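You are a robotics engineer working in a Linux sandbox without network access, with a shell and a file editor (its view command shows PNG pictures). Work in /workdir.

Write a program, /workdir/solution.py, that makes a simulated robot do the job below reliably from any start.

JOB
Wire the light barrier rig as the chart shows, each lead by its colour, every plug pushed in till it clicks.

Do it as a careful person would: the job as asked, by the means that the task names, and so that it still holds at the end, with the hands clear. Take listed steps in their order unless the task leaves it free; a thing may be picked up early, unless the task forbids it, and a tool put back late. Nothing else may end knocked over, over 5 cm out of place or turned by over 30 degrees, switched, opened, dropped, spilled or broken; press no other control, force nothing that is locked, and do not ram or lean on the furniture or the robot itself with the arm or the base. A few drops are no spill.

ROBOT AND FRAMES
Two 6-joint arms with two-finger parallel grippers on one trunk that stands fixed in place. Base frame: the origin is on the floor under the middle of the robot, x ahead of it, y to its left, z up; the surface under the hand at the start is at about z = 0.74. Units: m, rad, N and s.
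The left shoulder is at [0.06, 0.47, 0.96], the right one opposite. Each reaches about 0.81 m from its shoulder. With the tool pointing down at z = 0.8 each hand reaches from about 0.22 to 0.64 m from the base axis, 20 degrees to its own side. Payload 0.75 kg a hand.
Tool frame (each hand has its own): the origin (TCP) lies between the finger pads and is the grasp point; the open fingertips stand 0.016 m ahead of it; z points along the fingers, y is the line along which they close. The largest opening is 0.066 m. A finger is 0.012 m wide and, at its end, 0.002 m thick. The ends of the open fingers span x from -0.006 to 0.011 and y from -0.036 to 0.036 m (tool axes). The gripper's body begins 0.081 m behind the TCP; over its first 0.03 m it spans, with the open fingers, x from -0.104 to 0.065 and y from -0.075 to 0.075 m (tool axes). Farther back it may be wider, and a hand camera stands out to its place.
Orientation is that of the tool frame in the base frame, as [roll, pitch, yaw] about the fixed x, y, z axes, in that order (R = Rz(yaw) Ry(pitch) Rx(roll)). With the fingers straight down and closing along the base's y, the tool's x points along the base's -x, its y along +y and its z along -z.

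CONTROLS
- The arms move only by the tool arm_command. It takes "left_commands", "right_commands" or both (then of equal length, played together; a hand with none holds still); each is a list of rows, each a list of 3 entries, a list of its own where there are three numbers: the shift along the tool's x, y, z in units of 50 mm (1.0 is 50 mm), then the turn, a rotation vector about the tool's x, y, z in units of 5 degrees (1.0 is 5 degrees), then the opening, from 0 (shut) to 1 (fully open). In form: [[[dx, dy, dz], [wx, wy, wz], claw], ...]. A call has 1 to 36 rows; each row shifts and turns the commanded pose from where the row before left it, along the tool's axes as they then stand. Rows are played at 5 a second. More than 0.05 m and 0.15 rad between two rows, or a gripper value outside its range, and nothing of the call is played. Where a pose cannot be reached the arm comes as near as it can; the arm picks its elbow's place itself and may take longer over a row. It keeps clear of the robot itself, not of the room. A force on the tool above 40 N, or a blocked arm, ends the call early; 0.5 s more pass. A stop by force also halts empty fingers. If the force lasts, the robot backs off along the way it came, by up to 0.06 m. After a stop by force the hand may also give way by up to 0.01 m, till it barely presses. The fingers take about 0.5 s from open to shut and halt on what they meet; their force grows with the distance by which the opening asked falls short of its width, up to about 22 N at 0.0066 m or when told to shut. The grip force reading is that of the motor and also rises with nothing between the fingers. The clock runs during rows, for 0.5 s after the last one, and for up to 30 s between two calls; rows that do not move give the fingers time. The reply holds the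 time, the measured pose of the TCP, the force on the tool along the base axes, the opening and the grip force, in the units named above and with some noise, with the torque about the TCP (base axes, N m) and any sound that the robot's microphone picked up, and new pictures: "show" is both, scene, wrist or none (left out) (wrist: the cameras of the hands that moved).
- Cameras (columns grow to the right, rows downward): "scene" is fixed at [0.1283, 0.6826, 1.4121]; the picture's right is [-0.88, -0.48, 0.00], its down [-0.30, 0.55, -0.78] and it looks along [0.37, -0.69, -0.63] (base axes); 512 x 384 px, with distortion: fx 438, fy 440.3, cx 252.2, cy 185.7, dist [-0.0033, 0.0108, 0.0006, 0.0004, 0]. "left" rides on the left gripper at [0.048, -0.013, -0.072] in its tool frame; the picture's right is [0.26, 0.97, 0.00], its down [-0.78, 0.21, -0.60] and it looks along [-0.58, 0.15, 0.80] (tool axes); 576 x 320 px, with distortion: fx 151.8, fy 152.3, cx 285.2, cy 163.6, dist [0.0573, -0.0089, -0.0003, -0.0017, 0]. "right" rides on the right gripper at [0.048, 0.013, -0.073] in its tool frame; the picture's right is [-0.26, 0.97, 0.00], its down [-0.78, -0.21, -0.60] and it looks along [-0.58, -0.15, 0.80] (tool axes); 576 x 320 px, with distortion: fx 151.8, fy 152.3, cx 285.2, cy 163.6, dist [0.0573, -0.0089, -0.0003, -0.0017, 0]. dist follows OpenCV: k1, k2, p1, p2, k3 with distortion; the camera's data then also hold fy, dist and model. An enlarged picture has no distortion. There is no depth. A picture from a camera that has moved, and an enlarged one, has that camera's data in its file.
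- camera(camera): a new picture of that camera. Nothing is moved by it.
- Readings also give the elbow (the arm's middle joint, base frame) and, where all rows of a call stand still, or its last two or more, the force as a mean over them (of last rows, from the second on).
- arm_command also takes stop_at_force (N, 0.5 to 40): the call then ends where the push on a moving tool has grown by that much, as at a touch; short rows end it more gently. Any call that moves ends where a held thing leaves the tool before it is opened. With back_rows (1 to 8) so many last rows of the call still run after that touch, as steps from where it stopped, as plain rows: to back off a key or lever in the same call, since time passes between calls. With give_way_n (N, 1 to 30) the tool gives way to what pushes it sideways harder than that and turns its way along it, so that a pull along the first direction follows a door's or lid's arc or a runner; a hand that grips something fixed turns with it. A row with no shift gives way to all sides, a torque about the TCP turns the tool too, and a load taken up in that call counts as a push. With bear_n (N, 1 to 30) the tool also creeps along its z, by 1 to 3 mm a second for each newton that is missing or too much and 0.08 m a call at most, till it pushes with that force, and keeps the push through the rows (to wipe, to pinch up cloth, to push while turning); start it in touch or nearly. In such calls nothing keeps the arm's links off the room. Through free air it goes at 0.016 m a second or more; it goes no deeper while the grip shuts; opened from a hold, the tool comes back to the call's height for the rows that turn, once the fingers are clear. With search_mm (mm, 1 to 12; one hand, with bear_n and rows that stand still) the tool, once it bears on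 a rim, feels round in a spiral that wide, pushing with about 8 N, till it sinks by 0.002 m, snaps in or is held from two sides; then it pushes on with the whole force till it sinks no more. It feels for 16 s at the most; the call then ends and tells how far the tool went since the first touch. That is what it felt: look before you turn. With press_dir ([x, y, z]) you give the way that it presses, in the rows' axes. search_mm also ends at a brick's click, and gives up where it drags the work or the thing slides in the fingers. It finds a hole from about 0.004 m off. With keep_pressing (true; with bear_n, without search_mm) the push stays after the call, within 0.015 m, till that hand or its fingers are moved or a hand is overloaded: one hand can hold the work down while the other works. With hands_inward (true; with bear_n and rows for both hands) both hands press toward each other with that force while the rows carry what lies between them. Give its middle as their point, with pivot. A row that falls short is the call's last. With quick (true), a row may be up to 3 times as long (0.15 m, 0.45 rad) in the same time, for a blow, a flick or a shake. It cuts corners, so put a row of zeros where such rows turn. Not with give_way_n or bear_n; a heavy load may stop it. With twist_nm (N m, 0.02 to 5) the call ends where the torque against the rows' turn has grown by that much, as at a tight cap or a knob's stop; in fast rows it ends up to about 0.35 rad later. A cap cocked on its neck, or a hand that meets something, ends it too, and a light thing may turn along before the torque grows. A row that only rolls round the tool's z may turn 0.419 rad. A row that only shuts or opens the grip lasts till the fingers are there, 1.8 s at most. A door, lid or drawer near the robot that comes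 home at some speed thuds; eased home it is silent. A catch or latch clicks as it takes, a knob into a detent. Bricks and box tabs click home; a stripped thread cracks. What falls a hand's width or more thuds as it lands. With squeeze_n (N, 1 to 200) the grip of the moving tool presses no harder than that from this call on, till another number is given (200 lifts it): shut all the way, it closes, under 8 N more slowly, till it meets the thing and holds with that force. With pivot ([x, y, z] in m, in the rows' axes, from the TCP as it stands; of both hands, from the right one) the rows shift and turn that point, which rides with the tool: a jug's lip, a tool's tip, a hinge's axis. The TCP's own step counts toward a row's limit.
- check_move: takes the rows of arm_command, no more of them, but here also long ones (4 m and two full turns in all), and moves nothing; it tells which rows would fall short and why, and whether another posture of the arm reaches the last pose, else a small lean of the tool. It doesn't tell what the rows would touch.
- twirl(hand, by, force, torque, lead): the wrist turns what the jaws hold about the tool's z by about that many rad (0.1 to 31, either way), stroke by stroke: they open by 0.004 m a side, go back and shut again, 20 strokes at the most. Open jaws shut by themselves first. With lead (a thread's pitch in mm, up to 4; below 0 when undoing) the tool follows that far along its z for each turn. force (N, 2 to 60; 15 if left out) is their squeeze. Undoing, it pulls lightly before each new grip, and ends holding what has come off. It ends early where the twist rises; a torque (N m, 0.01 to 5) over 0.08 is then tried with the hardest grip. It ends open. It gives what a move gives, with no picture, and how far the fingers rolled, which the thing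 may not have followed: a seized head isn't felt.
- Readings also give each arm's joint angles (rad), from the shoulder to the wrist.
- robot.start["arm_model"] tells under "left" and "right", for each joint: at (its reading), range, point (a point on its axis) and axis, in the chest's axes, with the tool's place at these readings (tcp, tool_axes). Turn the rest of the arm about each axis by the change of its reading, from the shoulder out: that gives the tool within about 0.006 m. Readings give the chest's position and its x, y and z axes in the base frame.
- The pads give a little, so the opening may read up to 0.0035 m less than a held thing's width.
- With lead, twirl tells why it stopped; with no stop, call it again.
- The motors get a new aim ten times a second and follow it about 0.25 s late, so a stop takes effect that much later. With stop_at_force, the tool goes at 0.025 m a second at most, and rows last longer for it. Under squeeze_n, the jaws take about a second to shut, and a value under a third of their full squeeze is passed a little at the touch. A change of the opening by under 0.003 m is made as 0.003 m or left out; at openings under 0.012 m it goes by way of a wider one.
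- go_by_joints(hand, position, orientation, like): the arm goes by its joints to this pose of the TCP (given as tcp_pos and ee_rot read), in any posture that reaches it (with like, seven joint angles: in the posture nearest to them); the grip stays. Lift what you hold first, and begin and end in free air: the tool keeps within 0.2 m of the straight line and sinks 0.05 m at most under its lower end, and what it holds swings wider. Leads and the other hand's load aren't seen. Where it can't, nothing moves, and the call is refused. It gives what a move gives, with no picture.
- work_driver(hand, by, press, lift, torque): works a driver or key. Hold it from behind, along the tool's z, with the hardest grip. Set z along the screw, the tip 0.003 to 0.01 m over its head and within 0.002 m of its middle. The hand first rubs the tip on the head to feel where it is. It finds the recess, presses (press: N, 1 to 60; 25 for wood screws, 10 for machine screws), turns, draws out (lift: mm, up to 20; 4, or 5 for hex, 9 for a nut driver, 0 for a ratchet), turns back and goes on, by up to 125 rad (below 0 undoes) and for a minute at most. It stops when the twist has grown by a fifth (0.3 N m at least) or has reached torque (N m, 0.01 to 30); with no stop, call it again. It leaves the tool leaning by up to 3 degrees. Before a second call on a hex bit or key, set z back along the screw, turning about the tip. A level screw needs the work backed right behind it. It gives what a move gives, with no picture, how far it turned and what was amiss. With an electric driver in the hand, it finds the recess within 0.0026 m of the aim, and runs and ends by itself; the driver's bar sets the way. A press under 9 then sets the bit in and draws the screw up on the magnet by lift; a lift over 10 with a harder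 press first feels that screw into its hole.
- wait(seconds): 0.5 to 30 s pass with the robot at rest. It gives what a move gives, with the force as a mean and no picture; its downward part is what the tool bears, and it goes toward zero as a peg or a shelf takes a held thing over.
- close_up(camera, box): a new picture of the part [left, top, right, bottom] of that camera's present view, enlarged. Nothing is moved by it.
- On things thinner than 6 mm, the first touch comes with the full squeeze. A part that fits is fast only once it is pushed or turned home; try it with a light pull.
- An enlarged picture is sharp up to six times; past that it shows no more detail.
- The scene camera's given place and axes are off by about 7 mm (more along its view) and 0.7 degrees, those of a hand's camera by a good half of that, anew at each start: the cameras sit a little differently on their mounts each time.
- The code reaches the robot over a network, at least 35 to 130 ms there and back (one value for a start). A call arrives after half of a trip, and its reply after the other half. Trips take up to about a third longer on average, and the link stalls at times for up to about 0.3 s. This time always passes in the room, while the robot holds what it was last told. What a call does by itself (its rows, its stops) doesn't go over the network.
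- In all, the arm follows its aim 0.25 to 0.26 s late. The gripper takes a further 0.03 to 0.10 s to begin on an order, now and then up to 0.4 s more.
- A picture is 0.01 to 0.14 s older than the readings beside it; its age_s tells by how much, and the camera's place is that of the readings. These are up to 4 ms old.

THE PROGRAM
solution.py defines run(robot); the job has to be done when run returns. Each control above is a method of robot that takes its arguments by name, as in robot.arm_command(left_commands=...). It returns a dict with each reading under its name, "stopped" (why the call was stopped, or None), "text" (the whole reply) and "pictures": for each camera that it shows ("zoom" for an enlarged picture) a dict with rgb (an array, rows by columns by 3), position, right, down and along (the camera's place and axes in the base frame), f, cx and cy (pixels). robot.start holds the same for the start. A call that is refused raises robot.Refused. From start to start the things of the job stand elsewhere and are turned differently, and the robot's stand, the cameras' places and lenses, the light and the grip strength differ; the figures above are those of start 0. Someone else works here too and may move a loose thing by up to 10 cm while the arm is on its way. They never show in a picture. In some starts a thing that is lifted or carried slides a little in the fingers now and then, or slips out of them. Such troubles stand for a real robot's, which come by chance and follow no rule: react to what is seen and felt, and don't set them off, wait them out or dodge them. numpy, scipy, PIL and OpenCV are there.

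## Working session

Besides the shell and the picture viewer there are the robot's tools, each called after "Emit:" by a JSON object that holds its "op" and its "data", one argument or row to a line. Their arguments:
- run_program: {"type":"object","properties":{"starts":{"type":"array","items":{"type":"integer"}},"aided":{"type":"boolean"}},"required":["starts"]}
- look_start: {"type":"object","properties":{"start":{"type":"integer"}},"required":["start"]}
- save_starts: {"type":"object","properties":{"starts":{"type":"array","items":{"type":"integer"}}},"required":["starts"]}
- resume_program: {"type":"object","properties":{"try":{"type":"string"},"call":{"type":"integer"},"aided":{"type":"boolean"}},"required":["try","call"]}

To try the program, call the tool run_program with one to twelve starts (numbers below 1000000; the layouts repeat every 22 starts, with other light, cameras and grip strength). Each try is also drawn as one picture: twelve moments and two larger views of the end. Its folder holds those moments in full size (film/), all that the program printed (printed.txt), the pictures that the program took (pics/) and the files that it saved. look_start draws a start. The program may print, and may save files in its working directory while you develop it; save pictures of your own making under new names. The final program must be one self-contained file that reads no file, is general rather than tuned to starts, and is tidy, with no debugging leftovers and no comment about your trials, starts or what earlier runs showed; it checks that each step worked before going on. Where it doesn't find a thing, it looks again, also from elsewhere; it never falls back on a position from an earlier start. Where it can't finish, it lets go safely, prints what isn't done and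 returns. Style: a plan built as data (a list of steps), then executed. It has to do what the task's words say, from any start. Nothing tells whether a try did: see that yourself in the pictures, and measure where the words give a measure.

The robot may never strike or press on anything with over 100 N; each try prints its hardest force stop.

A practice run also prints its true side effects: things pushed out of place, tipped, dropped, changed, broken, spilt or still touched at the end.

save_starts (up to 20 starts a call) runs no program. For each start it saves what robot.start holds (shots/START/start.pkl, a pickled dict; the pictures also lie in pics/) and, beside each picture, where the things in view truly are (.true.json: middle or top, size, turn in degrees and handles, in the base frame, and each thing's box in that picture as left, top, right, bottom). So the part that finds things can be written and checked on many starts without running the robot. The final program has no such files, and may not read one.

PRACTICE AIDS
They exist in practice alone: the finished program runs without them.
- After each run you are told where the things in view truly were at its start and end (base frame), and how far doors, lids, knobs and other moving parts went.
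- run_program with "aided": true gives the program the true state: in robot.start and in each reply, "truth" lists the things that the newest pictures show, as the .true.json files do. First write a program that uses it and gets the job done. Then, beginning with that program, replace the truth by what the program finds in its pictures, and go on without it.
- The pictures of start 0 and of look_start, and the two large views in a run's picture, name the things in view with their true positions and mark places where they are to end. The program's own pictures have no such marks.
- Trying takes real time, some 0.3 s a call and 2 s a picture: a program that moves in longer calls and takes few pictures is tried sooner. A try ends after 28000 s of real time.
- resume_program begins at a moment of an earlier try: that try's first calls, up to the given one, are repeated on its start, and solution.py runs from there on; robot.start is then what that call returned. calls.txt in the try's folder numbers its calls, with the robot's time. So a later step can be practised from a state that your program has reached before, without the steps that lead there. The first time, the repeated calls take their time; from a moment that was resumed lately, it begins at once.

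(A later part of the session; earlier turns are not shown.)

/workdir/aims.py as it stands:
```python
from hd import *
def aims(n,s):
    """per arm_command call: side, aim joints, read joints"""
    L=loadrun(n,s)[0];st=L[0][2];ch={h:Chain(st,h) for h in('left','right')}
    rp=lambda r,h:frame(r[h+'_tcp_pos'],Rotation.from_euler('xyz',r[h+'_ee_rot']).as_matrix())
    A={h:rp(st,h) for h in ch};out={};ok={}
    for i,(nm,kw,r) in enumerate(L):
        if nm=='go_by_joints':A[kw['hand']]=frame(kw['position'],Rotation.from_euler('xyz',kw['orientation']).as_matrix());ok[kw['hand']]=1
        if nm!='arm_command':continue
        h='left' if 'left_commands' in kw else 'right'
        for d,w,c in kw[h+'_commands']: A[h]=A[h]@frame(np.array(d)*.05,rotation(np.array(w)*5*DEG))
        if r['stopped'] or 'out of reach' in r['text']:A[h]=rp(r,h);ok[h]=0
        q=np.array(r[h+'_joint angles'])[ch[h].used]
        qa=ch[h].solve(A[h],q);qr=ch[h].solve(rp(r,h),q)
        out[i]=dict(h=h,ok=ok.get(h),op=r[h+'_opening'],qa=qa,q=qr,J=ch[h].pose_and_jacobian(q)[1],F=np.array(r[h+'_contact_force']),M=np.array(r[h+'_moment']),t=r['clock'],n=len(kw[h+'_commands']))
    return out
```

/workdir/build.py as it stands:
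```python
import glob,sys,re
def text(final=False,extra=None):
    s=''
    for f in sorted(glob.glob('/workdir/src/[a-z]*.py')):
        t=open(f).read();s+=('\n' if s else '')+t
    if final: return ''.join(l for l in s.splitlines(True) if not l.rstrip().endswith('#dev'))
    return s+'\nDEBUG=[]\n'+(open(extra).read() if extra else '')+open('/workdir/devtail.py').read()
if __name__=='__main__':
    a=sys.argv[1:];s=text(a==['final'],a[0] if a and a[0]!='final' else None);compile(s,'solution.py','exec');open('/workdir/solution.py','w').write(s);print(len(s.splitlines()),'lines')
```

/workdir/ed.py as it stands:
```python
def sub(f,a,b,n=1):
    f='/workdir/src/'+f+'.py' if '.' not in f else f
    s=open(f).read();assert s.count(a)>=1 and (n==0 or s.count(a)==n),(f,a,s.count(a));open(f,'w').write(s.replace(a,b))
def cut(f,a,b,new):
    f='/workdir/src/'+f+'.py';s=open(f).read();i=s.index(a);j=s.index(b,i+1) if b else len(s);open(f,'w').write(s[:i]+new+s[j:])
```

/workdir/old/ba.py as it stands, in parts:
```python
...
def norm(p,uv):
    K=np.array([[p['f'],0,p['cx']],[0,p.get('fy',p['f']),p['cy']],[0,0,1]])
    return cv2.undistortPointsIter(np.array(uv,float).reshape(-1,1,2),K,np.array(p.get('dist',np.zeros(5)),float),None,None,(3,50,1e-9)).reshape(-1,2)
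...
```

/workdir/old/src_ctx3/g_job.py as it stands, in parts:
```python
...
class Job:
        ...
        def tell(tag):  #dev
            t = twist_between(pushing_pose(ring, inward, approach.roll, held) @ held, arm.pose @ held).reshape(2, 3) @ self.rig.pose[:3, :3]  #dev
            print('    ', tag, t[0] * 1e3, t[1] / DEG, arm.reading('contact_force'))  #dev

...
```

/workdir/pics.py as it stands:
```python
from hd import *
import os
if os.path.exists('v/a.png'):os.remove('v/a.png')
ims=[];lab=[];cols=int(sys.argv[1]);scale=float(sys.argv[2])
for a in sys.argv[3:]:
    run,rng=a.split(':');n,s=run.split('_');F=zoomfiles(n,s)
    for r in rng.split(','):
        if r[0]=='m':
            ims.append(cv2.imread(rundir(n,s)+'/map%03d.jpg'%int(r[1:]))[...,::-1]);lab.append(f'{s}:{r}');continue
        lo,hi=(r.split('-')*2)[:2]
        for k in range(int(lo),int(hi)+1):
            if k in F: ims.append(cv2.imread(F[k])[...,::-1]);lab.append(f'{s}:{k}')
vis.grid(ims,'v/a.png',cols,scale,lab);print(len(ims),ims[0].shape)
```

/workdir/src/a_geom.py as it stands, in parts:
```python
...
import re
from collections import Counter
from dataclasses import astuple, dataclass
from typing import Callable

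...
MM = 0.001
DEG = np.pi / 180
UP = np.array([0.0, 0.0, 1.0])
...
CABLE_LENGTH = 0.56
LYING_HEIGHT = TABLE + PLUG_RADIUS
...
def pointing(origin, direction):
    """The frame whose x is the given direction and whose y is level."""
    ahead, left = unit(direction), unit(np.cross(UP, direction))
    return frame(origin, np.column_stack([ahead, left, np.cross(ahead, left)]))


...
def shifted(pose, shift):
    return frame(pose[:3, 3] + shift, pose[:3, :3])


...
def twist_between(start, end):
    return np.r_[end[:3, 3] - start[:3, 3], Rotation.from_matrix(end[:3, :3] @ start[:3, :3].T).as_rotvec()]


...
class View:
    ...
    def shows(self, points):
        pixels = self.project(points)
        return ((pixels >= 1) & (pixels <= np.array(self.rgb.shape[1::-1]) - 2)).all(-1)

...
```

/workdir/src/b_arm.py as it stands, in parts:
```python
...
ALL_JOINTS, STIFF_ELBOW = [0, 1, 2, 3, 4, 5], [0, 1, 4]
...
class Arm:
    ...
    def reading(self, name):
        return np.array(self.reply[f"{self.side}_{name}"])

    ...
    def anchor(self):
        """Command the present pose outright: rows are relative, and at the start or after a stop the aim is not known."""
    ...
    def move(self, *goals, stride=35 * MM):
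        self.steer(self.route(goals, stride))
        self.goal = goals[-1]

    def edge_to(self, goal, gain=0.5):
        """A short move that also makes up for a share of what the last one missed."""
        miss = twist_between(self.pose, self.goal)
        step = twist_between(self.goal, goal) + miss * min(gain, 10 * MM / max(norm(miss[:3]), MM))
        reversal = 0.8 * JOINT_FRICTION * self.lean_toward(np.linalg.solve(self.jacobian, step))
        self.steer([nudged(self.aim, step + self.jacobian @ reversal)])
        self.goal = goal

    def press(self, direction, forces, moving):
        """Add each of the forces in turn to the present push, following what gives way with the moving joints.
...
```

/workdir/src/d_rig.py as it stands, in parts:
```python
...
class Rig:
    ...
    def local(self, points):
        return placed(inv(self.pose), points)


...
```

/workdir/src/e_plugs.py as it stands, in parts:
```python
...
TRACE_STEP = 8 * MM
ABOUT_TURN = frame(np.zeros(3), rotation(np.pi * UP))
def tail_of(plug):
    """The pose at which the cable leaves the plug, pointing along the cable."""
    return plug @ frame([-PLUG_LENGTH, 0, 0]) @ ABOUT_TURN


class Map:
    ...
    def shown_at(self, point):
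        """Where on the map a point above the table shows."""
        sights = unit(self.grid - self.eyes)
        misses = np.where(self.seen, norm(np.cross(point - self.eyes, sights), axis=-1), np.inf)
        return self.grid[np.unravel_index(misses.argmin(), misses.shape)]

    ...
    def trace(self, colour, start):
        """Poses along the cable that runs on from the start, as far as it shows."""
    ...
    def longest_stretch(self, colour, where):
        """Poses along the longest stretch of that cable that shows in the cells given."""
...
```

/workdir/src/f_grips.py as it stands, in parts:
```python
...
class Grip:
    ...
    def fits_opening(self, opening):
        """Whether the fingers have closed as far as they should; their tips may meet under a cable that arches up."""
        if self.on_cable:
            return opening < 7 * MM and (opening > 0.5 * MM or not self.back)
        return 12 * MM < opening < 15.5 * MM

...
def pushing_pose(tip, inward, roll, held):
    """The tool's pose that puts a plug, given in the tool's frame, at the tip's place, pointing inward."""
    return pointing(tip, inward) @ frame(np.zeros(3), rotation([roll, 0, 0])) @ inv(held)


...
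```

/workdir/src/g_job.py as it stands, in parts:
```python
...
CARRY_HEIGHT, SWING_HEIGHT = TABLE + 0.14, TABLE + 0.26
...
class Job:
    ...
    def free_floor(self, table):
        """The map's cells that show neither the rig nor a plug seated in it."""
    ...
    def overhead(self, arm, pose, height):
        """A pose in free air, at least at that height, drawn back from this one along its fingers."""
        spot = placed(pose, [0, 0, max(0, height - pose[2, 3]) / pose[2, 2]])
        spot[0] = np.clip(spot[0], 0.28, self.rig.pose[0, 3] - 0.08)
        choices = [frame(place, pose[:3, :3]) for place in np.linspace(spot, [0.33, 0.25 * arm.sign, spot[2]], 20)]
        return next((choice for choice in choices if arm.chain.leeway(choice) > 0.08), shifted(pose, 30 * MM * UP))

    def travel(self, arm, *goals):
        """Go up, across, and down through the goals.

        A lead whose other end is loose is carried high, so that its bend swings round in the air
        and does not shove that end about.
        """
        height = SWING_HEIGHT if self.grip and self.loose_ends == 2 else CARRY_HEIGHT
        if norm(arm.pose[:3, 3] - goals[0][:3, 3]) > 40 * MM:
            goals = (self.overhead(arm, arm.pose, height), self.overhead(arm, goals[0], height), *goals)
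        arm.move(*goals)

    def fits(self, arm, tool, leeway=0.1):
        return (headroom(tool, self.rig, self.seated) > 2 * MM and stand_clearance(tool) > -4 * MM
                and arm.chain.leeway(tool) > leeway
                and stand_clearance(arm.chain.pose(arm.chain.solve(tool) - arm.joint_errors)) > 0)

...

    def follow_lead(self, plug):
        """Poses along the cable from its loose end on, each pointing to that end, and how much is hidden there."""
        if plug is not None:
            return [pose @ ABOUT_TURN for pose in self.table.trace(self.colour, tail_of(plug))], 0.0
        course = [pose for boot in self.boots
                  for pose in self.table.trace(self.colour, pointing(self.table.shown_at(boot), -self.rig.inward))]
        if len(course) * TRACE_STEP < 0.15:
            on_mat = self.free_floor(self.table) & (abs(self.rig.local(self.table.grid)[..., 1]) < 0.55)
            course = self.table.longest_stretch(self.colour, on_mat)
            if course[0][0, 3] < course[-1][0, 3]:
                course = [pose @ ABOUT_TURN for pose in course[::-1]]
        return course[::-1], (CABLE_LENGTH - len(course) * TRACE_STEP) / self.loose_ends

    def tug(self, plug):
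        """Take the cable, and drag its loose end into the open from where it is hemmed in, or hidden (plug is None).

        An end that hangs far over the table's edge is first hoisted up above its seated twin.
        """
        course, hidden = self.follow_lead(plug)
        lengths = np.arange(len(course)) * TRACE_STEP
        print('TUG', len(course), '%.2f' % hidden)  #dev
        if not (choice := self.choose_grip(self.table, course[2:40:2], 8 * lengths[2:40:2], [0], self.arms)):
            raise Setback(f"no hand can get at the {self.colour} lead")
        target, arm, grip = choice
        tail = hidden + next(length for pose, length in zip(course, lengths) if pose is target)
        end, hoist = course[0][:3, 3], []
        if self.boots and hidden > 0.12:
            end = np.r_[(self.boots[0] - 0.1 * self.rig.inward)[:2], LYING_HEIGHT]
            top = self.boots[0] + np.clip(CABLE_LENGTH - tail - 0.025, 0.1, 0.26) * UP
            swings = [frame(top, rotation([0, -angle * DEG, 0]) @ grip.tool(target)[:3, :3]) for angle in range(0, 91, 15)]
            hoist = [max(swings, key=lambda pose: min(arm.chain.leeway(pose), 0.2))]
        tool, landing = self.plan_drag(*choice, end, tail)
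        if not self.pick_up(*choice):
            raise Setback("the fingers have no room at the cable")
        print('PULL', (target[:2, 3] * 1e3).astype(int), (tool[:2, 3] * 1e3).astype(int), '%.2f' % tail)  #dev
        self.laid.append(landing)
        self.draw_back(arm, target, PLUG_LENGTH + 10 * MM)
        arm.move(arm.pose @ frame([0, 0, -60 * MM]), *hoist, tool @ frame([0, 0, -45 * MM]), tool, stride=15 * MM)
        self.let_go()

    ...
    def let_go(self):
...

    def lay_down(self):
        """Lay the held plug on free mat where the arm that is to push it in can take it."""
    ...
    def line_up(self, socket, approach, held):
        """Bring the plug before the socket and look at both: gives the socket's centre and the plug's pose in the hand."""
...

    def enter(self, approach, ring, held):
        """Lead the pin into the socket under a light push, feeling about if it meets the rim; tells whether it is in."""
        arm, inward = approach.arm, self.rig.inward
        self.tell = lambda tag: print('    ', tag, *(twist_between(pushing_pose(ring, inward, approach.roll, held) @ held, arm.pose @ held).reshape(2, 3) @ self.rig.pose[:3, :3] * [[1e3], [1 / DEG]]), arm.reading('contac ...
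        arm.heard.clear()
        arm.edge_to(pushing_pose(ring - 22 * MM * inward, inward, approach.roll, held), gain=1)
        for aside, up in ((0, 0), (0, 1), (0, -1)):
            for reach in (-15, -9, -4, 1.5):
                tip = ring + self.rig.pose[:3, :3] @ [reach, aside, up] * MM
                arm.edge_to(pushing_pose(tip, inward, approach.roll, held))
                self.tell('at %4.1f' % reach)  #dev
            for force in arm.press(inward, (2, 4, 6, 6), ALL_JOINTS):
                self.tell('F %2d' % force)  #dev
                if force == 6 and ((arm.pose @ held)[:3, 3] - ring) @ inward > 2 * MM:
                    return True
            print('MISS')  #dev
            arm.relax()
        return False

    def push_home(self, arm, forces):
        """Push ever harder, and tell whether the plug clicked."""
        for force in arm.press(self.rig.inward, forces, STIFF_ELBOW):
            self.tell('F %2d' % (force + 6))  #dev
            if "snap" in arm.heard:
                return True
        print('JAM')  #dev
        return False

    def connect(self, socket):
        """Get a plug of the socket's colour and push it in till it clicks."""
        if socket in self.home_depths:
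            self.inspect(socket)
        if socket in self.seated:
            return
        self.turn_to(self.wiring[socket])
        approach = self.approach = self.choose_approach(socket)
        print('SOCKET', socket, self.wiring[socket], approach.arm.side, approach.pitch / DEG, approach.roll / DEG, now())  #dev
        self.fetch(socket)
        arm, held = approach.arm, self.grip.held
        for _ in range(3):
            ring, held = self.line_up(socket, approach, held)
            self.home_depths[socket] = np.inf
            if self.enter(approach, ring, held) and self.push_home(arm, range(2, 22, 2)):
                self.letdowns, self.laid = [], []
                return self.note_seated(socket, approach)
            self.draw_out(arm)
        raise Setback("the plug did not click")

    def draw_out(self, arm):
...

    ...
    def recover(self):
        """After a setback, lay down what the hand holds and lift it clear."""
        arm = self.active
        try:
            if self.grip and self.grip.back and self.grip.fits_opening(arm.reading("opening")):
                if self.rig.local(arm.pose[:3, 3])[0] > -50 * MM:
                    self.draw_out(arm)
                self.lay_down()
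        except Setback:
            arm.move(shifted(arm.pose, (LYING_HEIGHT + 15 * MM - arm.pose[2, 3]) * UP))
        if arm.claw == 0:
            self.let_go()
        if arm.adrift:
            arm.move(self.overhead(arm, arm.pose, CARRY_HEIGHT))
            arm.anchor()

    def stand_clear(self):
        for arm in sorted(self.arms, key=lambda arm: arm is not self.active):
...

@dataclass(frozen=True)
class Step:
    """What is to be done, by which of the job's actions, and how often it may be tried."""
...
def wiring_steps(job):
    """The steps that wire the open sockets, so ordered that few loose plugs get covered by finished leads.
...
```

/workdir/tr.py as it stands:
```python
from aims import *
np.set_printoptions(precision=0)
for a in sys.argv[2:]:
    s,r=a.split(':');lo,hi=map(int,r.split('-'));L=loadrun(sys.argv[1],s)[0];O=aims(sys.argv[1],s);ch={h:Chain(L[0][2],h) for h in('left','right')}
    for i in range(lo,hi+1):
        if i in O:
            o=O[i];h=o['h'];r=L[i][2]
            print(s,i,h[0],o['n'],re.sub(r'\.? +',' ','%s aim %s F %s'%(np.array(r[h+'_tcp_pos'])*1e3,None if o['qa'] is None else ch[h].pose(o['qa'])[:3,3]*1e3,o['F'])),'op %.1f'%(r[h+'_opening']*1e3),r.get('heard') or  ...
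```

View /workdir/v/a.png

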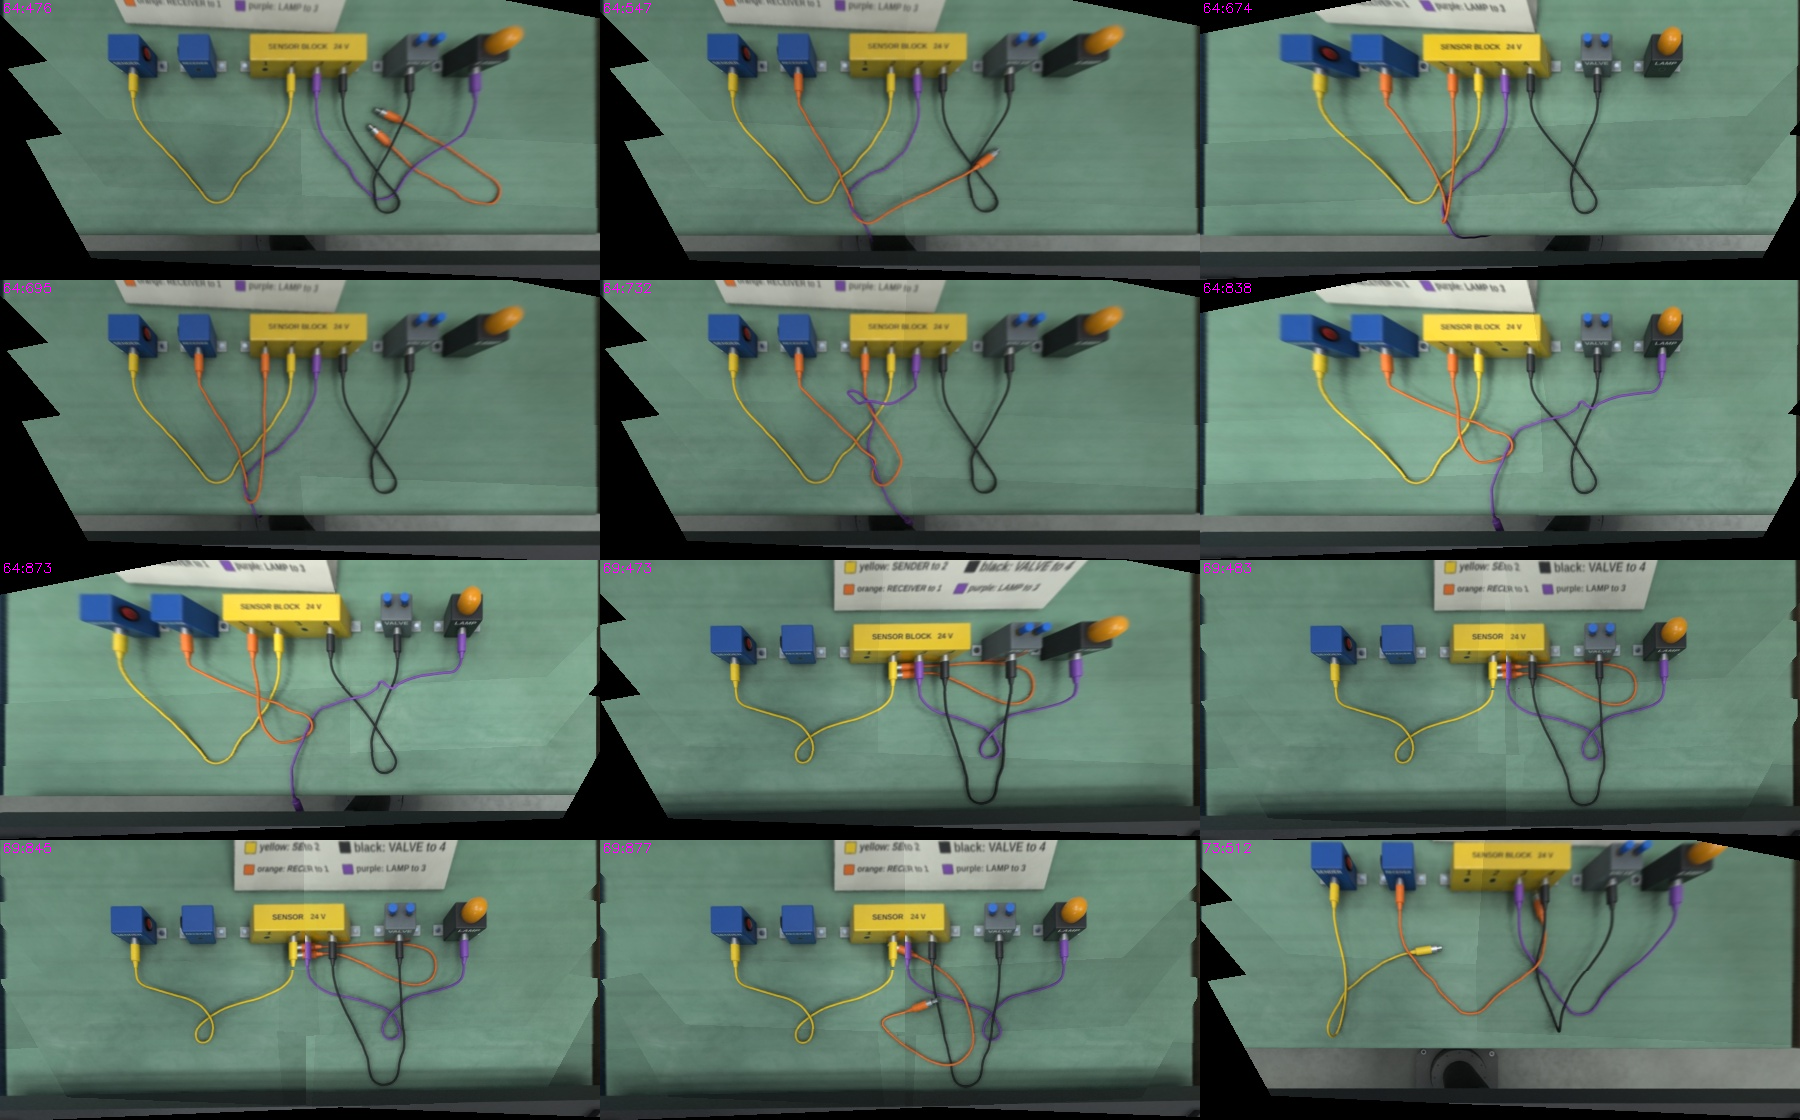

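```bash
cd /workdir && awk '/SOCKET 2/{c++} c==1' runs/031_start71/out.txt | sed -n '/held/,/SETBACK/p' | head -48 | sed 's/  */ /g'; echo; awk '/SOCKET 5/{c++} c==1' runs/031_start81/out.txt | sed -n '/held/,/snap/p' | head -34 | sed 's/  */ /g';  echo; awk '/SOCKET 6/{c++} c==1' runs/031_start74/out.txt | sed -n '/held/,/SETBACK/p' | head -34 | sed 's/  */ /g'
```

```text
 held [-0.7 -0.1 0.2 -0.3 -0. ] sup 1.00 like 1.43 truth None [621 t=663]
 ring [ 0.2 -0. -0. ] score 0.84 unexpl 0.04 blur 0.9
 at -15.0 [-16.2 -1.2 -0.8] [-0.3 0.2 -0. ] [-14.2 14.5 2. ]
 at -9.0 [-10.3 -2. -0.6] [-0.3 -0.1 -0.1] [-14. 14.7 3.3]
 at -4.0 [-3.5 0.4 -0.2] [ 0.1 0.2 -0.4] [-14.8 14.9 2.3]
 at 1.5 [ 0.5 -2.4 -0.4] [ 0.1 0.3 -0.5] [-15.9 16.7 3.4]
 F 2 [ 0.2 -2.8 -1.4] [-0.1 0.2 -0.5] [-3.9 1.5 1. ]
 F 4 [ 0.3 -2.2 -1.4] [ 0. 0.1 -0.4] [-4.7 -0.7 3.2]
 F 6 [ 0.4 -2.2 -1.4] [ 0. 0.1 -0.5] [-12.5 5.4 2.9]
 F 6 [ 0.3 -2.2 -1.4] [ 0. 0.1 -0.5] [-19.5 12.4 2.8]
MISS
 at -15.0 [-13.2 -0.7 -2.4] [0.6 0. 0.3] [ 16.6 -17.2 -6.2]
 at -9.0 [-10.8 1. -1.5] [0.3 0.3 0.2] [-7.8 8.7 -2. ]
 at -4.0 [-3.8 -2.8 8. ] [-0.4 -0.4 0.1] [-13.6 15.1 2.6]
 at 1.5 [ 0.4 -3. 4.2] [-0.6 -0.1 -0.3] [-17.4 15.8 2.4]
 F 2 [ 0.4 -3.2 3.9] [-0.5 -0. -0.5] [-17.5 16. 2.1]
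 F 4 [ 0.3 -3.2 3.9] [-0.6 -0. -0.2] [-9.3 3.9 3.3]
 F 6 [ 0.5 -3.1 4. ] [-0.4 -0.1 -0.1] [-12.8 5.3 2.9]
 F 6 [ 0.5 -3.2 3.9] [-0.6 -0.1 -0.2] [-18.1 10.9 4.3]
MISS
 at -15.0 [-13.1 1.1 -6.3] [0.6 0.1 0.5] [ 16.3 -17.5 -7. ]
 at -9.0 [-10.7 -0.5 -3.7] [ 0.2 0.3 -0.3] [-8.2 9.2 -0.9]
 at -4.0 [-3. -0.5 4.8] [-0.3 -0.2 0.2] [-13.9 14.8 2.6]
 at 1.5 [ 0.4 -1. 2.6] [-0.4 -0.3 -0.1] [-15.4 16.3 2.8]
 F 2 [ 0.4 -1.2 2.3] [-0.4 -0.2 -0.3] [-17.2 16.3 3.8]
 F 4 [ 0.3 -1.3 1.9] [-0.3 -0.1 -0.3] [-10.4 4.4 3. ]
 F 6 [ 0.4 -1.3 1.9] [-0.3 -0.1 -0.3] [-15.9 9.8 3.3]
 F 6 [ 0.4 -1.3 1.9] [-0.3 -0.1 -0.3] [-18.2 12.1 2.9]
MISS
 held [ 0.1 -0.3 0. -0.1 0.4] sup 0.98 like 1.42 truth None [654 t=689]
 ring [0.3 0. 0.1] score 0.83 unexpl 0.04 blur 0.9
 at -15.0 [-16.5 -1.1 -1.6] [-0. 0.3 -0. ] [-13.6 15. 2.3]
 at -9.0 [-11. 0.2 -0.5] [-0.2 0.1 0.1] [-13.5 13. 4.2]
 at -4.0 [-3.3 -1. -0.5] [-0.2 -0.3 -0.6] [-14.7 16.2 2.1]
 at 1.5 [ 0.9 -0.2 -0.3] [-0.1 -0.1 -0.1] [-17.3 17.7 3.5]
 F 2 [ 2.4 -0.1 -0.3] [ 0. 0.2 -0.2] [-15.3 13.8 3.4]
 F 4 [ 3.9 -0. -0.4] [-0. 0.4 0.1] [-21.6 18. 4.6]
 F 6 [ 5.4 0.2 -0.5] [ 0. 0.4 -0.1] [-24.3 17.2 3.9]
 F 8 [ 6.4 -0.2 -0.4] [-0.3 0.2 0.4] [-9.5 0.8 5.2]
 F 10 [ 6.5 -0.1 -0.4] [-0.3 0.2 0.2] [-21.1 10.4 6. ]
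 F 12 [ 7.7 -0. -1.5] [-0.5 -0.3 0.1] [ -2.4 -11.3 3.6]
 F 14 [ 7.8 0.2 -1.5] [-0.5 -0.3 0.2] [-18.3 5.6 3.2]
 F 16 [ 9.7 0.2 -0.9] [-0.6 -0.5 -0.3] [-23.7 9.2 0.8]
 !! 669 stopped in row 1 (left hand): the force on the tool passed its limit at 40 N (the readings are from after the stop); the commanded pose is now the measured one snap 
 SETBACK stopped in row 1 (left hand): the force on the tool passed its limit at 40 N (the readings are from after the stop); the commanded pose is now the measured one [669 t=701]

 held [-1.2 -0.1 -0.3 -0.9 0.2] sup 0.88 like 1.37 truth None [272 t=290]
 ring [ 0.2 -0.2 -0.1] score 0.85 unexpl 0.04 blur 1.1
 at -15.0 [-16.8 1.7 0.1] [0.4 0. 0.1] [-13.4 -14.1 2.1]
 at -9.0 [-9.2 1. 0.1] [0.1 0.2 0.3] [-13.6 -14.8 3.1]
 at -4.0 [-4.2 1.6 -0.1] [0.2 0.2 0.4] [-14.7 -14.7 3.1]
 at 1.5 [ 0.2 2.8 -1.1] [0.2 0.4 0.6] [-16.2 -14.9 2.7]
 F 2 [ 0.1 2.7 -1.2] [-0.1 0.5 0.7] [-18.3 -15.4 3.1]
 F 4 [ 0.2 2.6 -1.2] [-0.2 0.5 0.5] [-8. -3.4 2.8]
 F 6 [ 0.2 2.6 -1.3] [-0. 0.4 0.2] [-4.9 2.6 3.8]
 F 6 [ 0.2 2.6 -1.4] [-0. 0.4 0.2] [-2.5 3.8 3.3]
MISS
 at -15.0 [-15.4 -0.2 -0.2] [-0.2 0.1 -0. ] [16.6 16.9 -6.6]
 at -9.0 [-8.9 -0.4 7. ] [ 0.2 -0.2 -0.2] [-15.1 -14.1 2.8]
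 at -4.0 [-4.2 -0.3 3.1] [ 0.3 -0.2 -0.1] [-14.4 -14.6 2.8]
 at 1.5 [-0. 1.7 1.7] [0.4 0. 0.2] [-15.1 -14.8 2.9]
 F 2 [0.1 1.7 1.6] [-0. 0.1 0.4] [-17. -16.5 4.3]
 F 4 [0.1 1.6 1.6] [-0.1 0.2 0.2] [-6.1 -0.9 2.7]
 F 6 [0.1 1.5 1.5] [-0. 0.2 0. ] [-5.2 1.6 3.7]
 F 6 [0.1 1.6 1.5] [0.1 0.2 0.1] [-6.1 0.9 3.9]
MISS
 at -15.0 [-14.9 -0.3 -1.5] [-0.1 0.2 -0.3] [16.6 16.4 -6.4]
 at -9.0 [-9.1 -0.3 3.3] [ 0.5 -0.4 -0.2] [-10.4 -12.1 1. ]
 at -4.0 [-3.8 0.4 3.6] [ 0.5 -0.2 -0.1] [-13.3 -14.2 2.2]
 at 1.5 [0.6 0.2 0.3] [ 0.1 -0.1 -0. ] [-15.2 -14.7 1.6]
 F 2 [ 0.8 -0.1 0.1] [0.1 0.2 0.5] [-12.6 -10.7 3.1]
 F 4 [ 1.2 -0.3 0.3] [0.1 0.1 0.5] [-16.8 -12.6 2.1]
 F 6 [ 2.8 -0.5 0.1] [0.1 0.1 0.3] [-20.1 -14.9 1.4]
 F 8 [ 4.5 -0.6 -0.1] [ 0.4 -0.1 0. ] [-9.1 -1.2 2.5]
 F 10 [ 5. -0.8 -0. ] [ 0.3 -0.2 0.5] [-18.1 -8.1 2.3]
 F 12 [ 5.7 -0.6 -0.1] [ 0.5 -0.4 0.1] [-14.9 -3. 1.8]
 F 14 [ 6.2 -0.8 -0.1] [ 0.4 -0.4 0.2] [-26.2 -11.5 0.9]
 F 16 [ 7. -1. -0.1] [ 0.7 -0.2 -0. ] [-31.6 -15.3 3.9]
 !! 305 None snap 
 held [-0.5 0. -0.1 0.1 0.3] sup 0.98 like 1.33 truth None [330 t=345]

 held [ 0.3 -0.3 -0.7 -1.1 -0.5] sup 0.83 like 1.28 truth None [257 t=279]
 ring [ 1.3 -0.4 -1. ] score 0.73 unexpl 0.05 blur 0.8
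 at -15.0 [-14.7 0.4 -1.1] [ 0. -0.2 -0.3] [-14.6 -12.9 3.2]
 at -9.0 [-8.5 0.4 -1.7] [-0.2 -0.1 -0. ] [-15. -13.9 3.2]
 at -4.0 [-3.9 -0.1 -1. ] [-0.2 0. -0.1] [-16.3 -14. 2.1]
 at 1.5 [ 0.8 0.1 -0.6] [-0.2 0. -0.1] [-18. -14.8 4.5]
 F 2 [ 2.4 -0.2 -0.3] [-0.2 0.1 -0.2] [-20. -15.2 3.7]
 F 4 [ 4.1 -0.3 -0.7] [-0.2 0.3 -0.4] [-23.4 -16.1 5. ]
 F 6 [ 5.1 -0.3 -0.7] [-0.1 0.3 -0.2] [-24.2 -16.6 2.6]
 F 8 [ 6.1 -0.2 -0.6] [-0.1 0.3 -0.4] [-26.3 -15.4 5.6]
 F 10 [ 7. -0.4 -0.9] [ 0.1 0.2 -0.6] [-23.4 -11.1 6.8]
 F 12 [ 7.7 -0.6 -1.6] [ 0.2 0.2 -1. ] [-19. -4.7 6.8]
 !! 270 stopped in row 1 (right hand): the force on the tool passed its limit at 40 N (the readings are from after the stop); the commanded pose is now the measured one None 
 SETBACK stopped in row 1 (right hand): the force on the tool passed its limit at 40 N (the readings are from after the stop); the commanded pose is now the measured one [270 t=288]
```

```bash
cd /workdir && grep -n '!!' runs/031_start64/out.txt | sed 's/(the readings.*measured one//' | tail -12; sed -n '/TUG 21/,/SETBACK/p' runs/031_start64/out.txt | sed 's/  */ /g'; python tr.py 31 64:480-490 64:740-748; python pics.py 3 1 31_64:744,746,479
```

```text
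82:   !! 210 None snap 
115:   !! 275 None snap 
138:   !! 312 None snap 
188:   !! 419 None snap 
216:   !! 462 None snap 
229:   !! 487 stopped in row 8 (right hand): the force on the tool passed its limit at 50 N  pop 
257:   !! 533 None snap 
291:   !! 598 None snap 
310:   !! 629 stopped in row 1 (left hand): the force on the tool passed its limit at 40 N  None 
312:   !! 631 stopped in row 3 (left hand): the force on the tool passed its limit at 40 N  None 
357:   !! 746 None pop 
388:   !! 804 None snap 
TUG 21 0.39
 grip left cost 3.39 [0. 0. 0. 0.] clutter 0.01
 look [ -4.7 -1.7 0. 0. 0. 261.8] truth None [745 t=819]
 grip left cost 7.58 [ 0. 0. 0. 180.] clutter 0.00
 !! 746 None pop 
 SETBACK the lead is not where it was seen [747 t=824]
64 480 r 1 [ 373 -123 775.] aim [ 376 -117 783.] F [-9 -9 2.] op 16.6  
64 482 r 1 [ 373 -122 767.] aim [ 374 -119 771.] F [-1 1 5.] op 16.6  
64 483 r 1 [ 372 -123 757.] aim [ 372 -121 761.] F [-3 -3 4.] op 16.6  
64 484 r 1 [ 371 -124 756.] aim [ 375 -118 759.] F [-7 -8 9.] op 16.7  
64 485 r 2 [ 372 -124 756.] aim [ 375 -118 759.] F [-12 -12 10.] op 2.5  
64 486 r 8 [ 315 -188 759.] aim [ 315 -183 770.] F [ 8 8 -7.] op 2.5  
64 487 r 22 [ 338 -201 956.] aim [ 338 -201 956.] F [-1 0 3.] op 2.6 pop row 8 (right hand): the force on the tool passed 
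64 488 r 19 [326 38 774.] aim [320 48 780.] F [ -8 -18 3.] op 2.6  
64 489 r 1 [319 43 763.] aim [314 50 768.] F [ -7 -14 4.] op 2.6  
64 490 r 1 [318 42 758.] aim [313 47 762.] F [ -9 -18 4.] op 2.6  
64 740 r 3 [ 348 -123 1077.] aim [ 350 -126 1086.] F [-12 -10 -7.] op 65.8  
64 743 r 10 [ 302 -417 1052.] aim [ 301 -421 1056.] F [9 3 3.] op 65.8  
64 744 l 28 [426 67 800.] aim [427 66 804.] F [ 3 -3 3.] op 37.6  
64 746 l 24 [424 57 804.] aim [427 56 808.] F [-2 2 3.] op 37.6 pop 
64 748 l 12 [ 413 127 1081.] aim [ 410 133 1097.] F [ 12 -12 5.] op 65.6  
1 (320, 576, 3)
```

View /workdir/v/a.png

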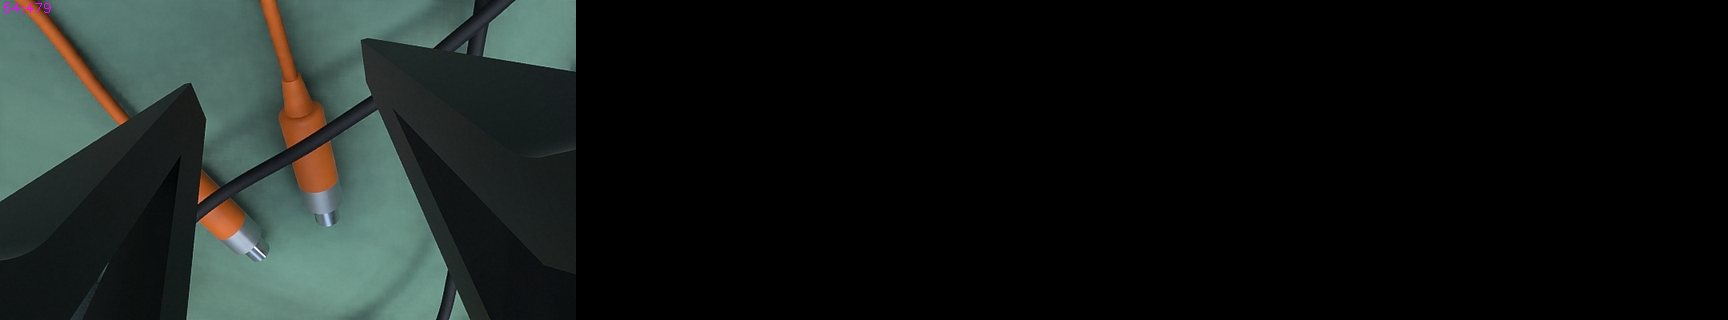

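```bash
cd /workdir && python - <<'E'
from ed import *
sub('a_geom','from collections import Counter\n','from collections import Counter\nfrom contextlib import suppress\n')
cut('g_job','    def travel(self','    def fits(self','''    def steady(self, arm):
        """After a stop, lift the hand clear and command its pose anew."""
        if arm.adrift:
            arm.move(self.overhead(arm, arm.pose, CARRY_HEIGHT))
            arm.anchor()

    def travel(self, arm, *goals):
        """Go through the goals, and up and across to the first one unless it is near.

        A lead whose other end is loose is carried high, so that its bend swings round in the air
        and does not shove that end about.
        """
        self.steady(arm)
        height = SWING_HEIGHT if self.grip and self.loose_ends == 2 else CARRY_HEIGHT
        shift, turn = twist_between(arm.pose, goals[0]).reshape(2, 3)
        if norm(shift) > 40 * MM or norm(turn) > 45 * DEG:
            goals = (self.overhead(arm, arm.pose, height), self.overhead(arm, goals[0], height), *goals)
        arm.move(*goals, stride=(25 if self.grip else 35) * MM)

''')
cut('g_job','    def follow_lead(self','    def tug(self','''    def follow_lead(self, plug):
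        """Poses along the cable from its loose end on, each pointing to that end, and how much is hidden there.

        The cable is traced from the loose plug, or else from the seated one, or else from wherever it shows.
        """
        if plug is not None and len(course := self.table.trace(self.colour, tail_of(plug))) * TRACE_STEP > 0.1:
            return [pose @ ABOUT_TURN for pose in course], 0.0
        course = [pose for boot in self.boots
                  for pose in self.table.trace(self.colour, pointing(self.table.shown_at(boot), -self.rig.inward))]
        if len(course) * TRACE_STEP < 0.15:
            on_mat = self.free_floor(self.table) & (abs(self.rig.local(self.table.grid)[..., 1]) < 0.55)
            course = self.table.longest_stretch(self.colour, on_mat)
            if course[0][0, 3] < course[-1][0, 3]:
                course = [pose @ ABOUT_TURN for pose in course[::-1]]
        return course[::-1], (CABLE_LENGTH - len(course) * TRACE_STEP) / self.loose_ends

''')
cut('g_job','    def enter(self','    def connect(self','''    def enter(self, approach, ring, held):
        """Lead the pin to the socket's centre and push lightly; tells whether it went in, and not onto the rim."""
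        arm, inward = approach.arm, self.rig.inward
        self.tell = lambda tag: print('    ', tag, *(twist_between(pushing_pose(ring, inward, approach.roll, held) @ held, arm.pose @ held).reshape(2, 3) @ self.rig.pose[:3, :3] * [[1e3], [1 / DEG]]), arm.reading('contact_force'))  #dev
        arm.heard.clear()
        arm.edge_to(pushing_pose(ring - 22 * MM * inward, inward, approach.roll, held), gain=1)
        for reach in (-15, -9, -4, 1.5):
            arm.edge_to(pushing_pose(ring + reach * MM * inward, inward, approach.roll, held))
            self.tell('at %4.1f' % reach)  #dev
        for force in arm.press(inward, (2, 4, 6, 6), ALL_JOINTS):
            self.tell('F %2d' % force)  #dev
            if force == 6 and ((arm.pose @ held)[:3, 3] - ring) @ inward > 2 * MM:
                return True
        print('MISS')  #dev
        return False

    def push_home(self, arm, forces):
        """Push ever harder, up to the robot's own limit, and tell whether the plug clicked."""
        with suppress(Setback):
            for _ in arm.press(self.rig.inward, forces, STIFF_ELBOW):
                self.tell('F %2d' % (_ + 6))  #dev
                if "snap" in arm.heard:
                    break
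        if "snap" not in arm.heard: print('JAM')  #dev
        return "snap" in arm.heard

''')
sub('g_job','''        for _ in range(3):
            ring, held = self.line_up(socket, approach, held)
            self.home_depths[socket] = np.inf
            if self.enter(approach, ring, held) and''','''        for higher in (0, 0, -1, 1):
            ring, held = self.line_up(socket, approach, held)
            self.home_depths[socket] = np.inf
            if self.enter(approach, ring + higher * MM * UP, held) and''')
sub('g_job','''        if arm.adrift:
            arm.move(self.overhead(arm, arm.pose, CARRY_HEIGHT))
            arm.anchor()

    def stand_clear''','''        self.steady(arm)

    def stand_clear''')
sub('g_job','''        for _ in range(3):
            plan = wiring_steps(job)''','''        for _ in range(ROUNDS):
            plan = wiring_steps(job)''')
sub('g_job','''@dataclass(frozen=True)
class Step:''','''ROUNDS = 6


@dataclass(frozen=True)
class Step:''')
E
grep -n "def recover" -A16 src/g_job.py
```

```text
553:    def recover(self):
554-        """After a setback, lay down what the hand holds and lift it clear."""
555-        arm = self.active
556-        try:
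557-            if self.grip and self.grip.back and self.grip.fits_opening(arm.reading("opening")):
558-                if self.rig.local(arm.pose[:3, 3])[0] > -50 * MM:
559-                    self.draw_out(arm)
560-                self.lay_down()
561-        except Setback:
562-            arm.move(shifted(arm.pose, (LYING_HEIGHT + 15 * MM - arm.pose[2, 3]) * UP))
563-        if arm.claw == 0:
564-            self.let_go()
565-        self.steady(arm)
566-
567-    def stand_clear(self):
568-        for arm in sorted(self.arms, key=lambda arm: arm is not self.active):
569-            self.park(arm)
```

```bash
cd /workdir && python - <<'E'
from ed import *
cut('g_job','    def recover(self','    def stand_clear(self','''    def put_back(self, arm):
        """Bring the held plug down to the mat: to a good place if that can be, else where it is."""
        if self.rig.local(arm.pose[:3, 3])[0] > -50 * MM:
            self.draw_out(arm)
        try:
            self.lay_down()
        except Setback:
            arm.move(shifted(arm.pose, (LYING_HEIGHT + 15 * MM - arm.pose[2, 3]) * UP))

    def recover(self):
        """After a setback, empty the hand and lift it clear."""
        arm = self.active
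        if self.grip and self.grip.back and self.grip.fits_opening(arm.reading("opening")):
            with suppress(Setback):
                self.put_back(arm)
        if arm.claw == 0:
            self.let_go()
        self.steady(arm)

''')
E
python build.py
```

```text
1625 lines
```

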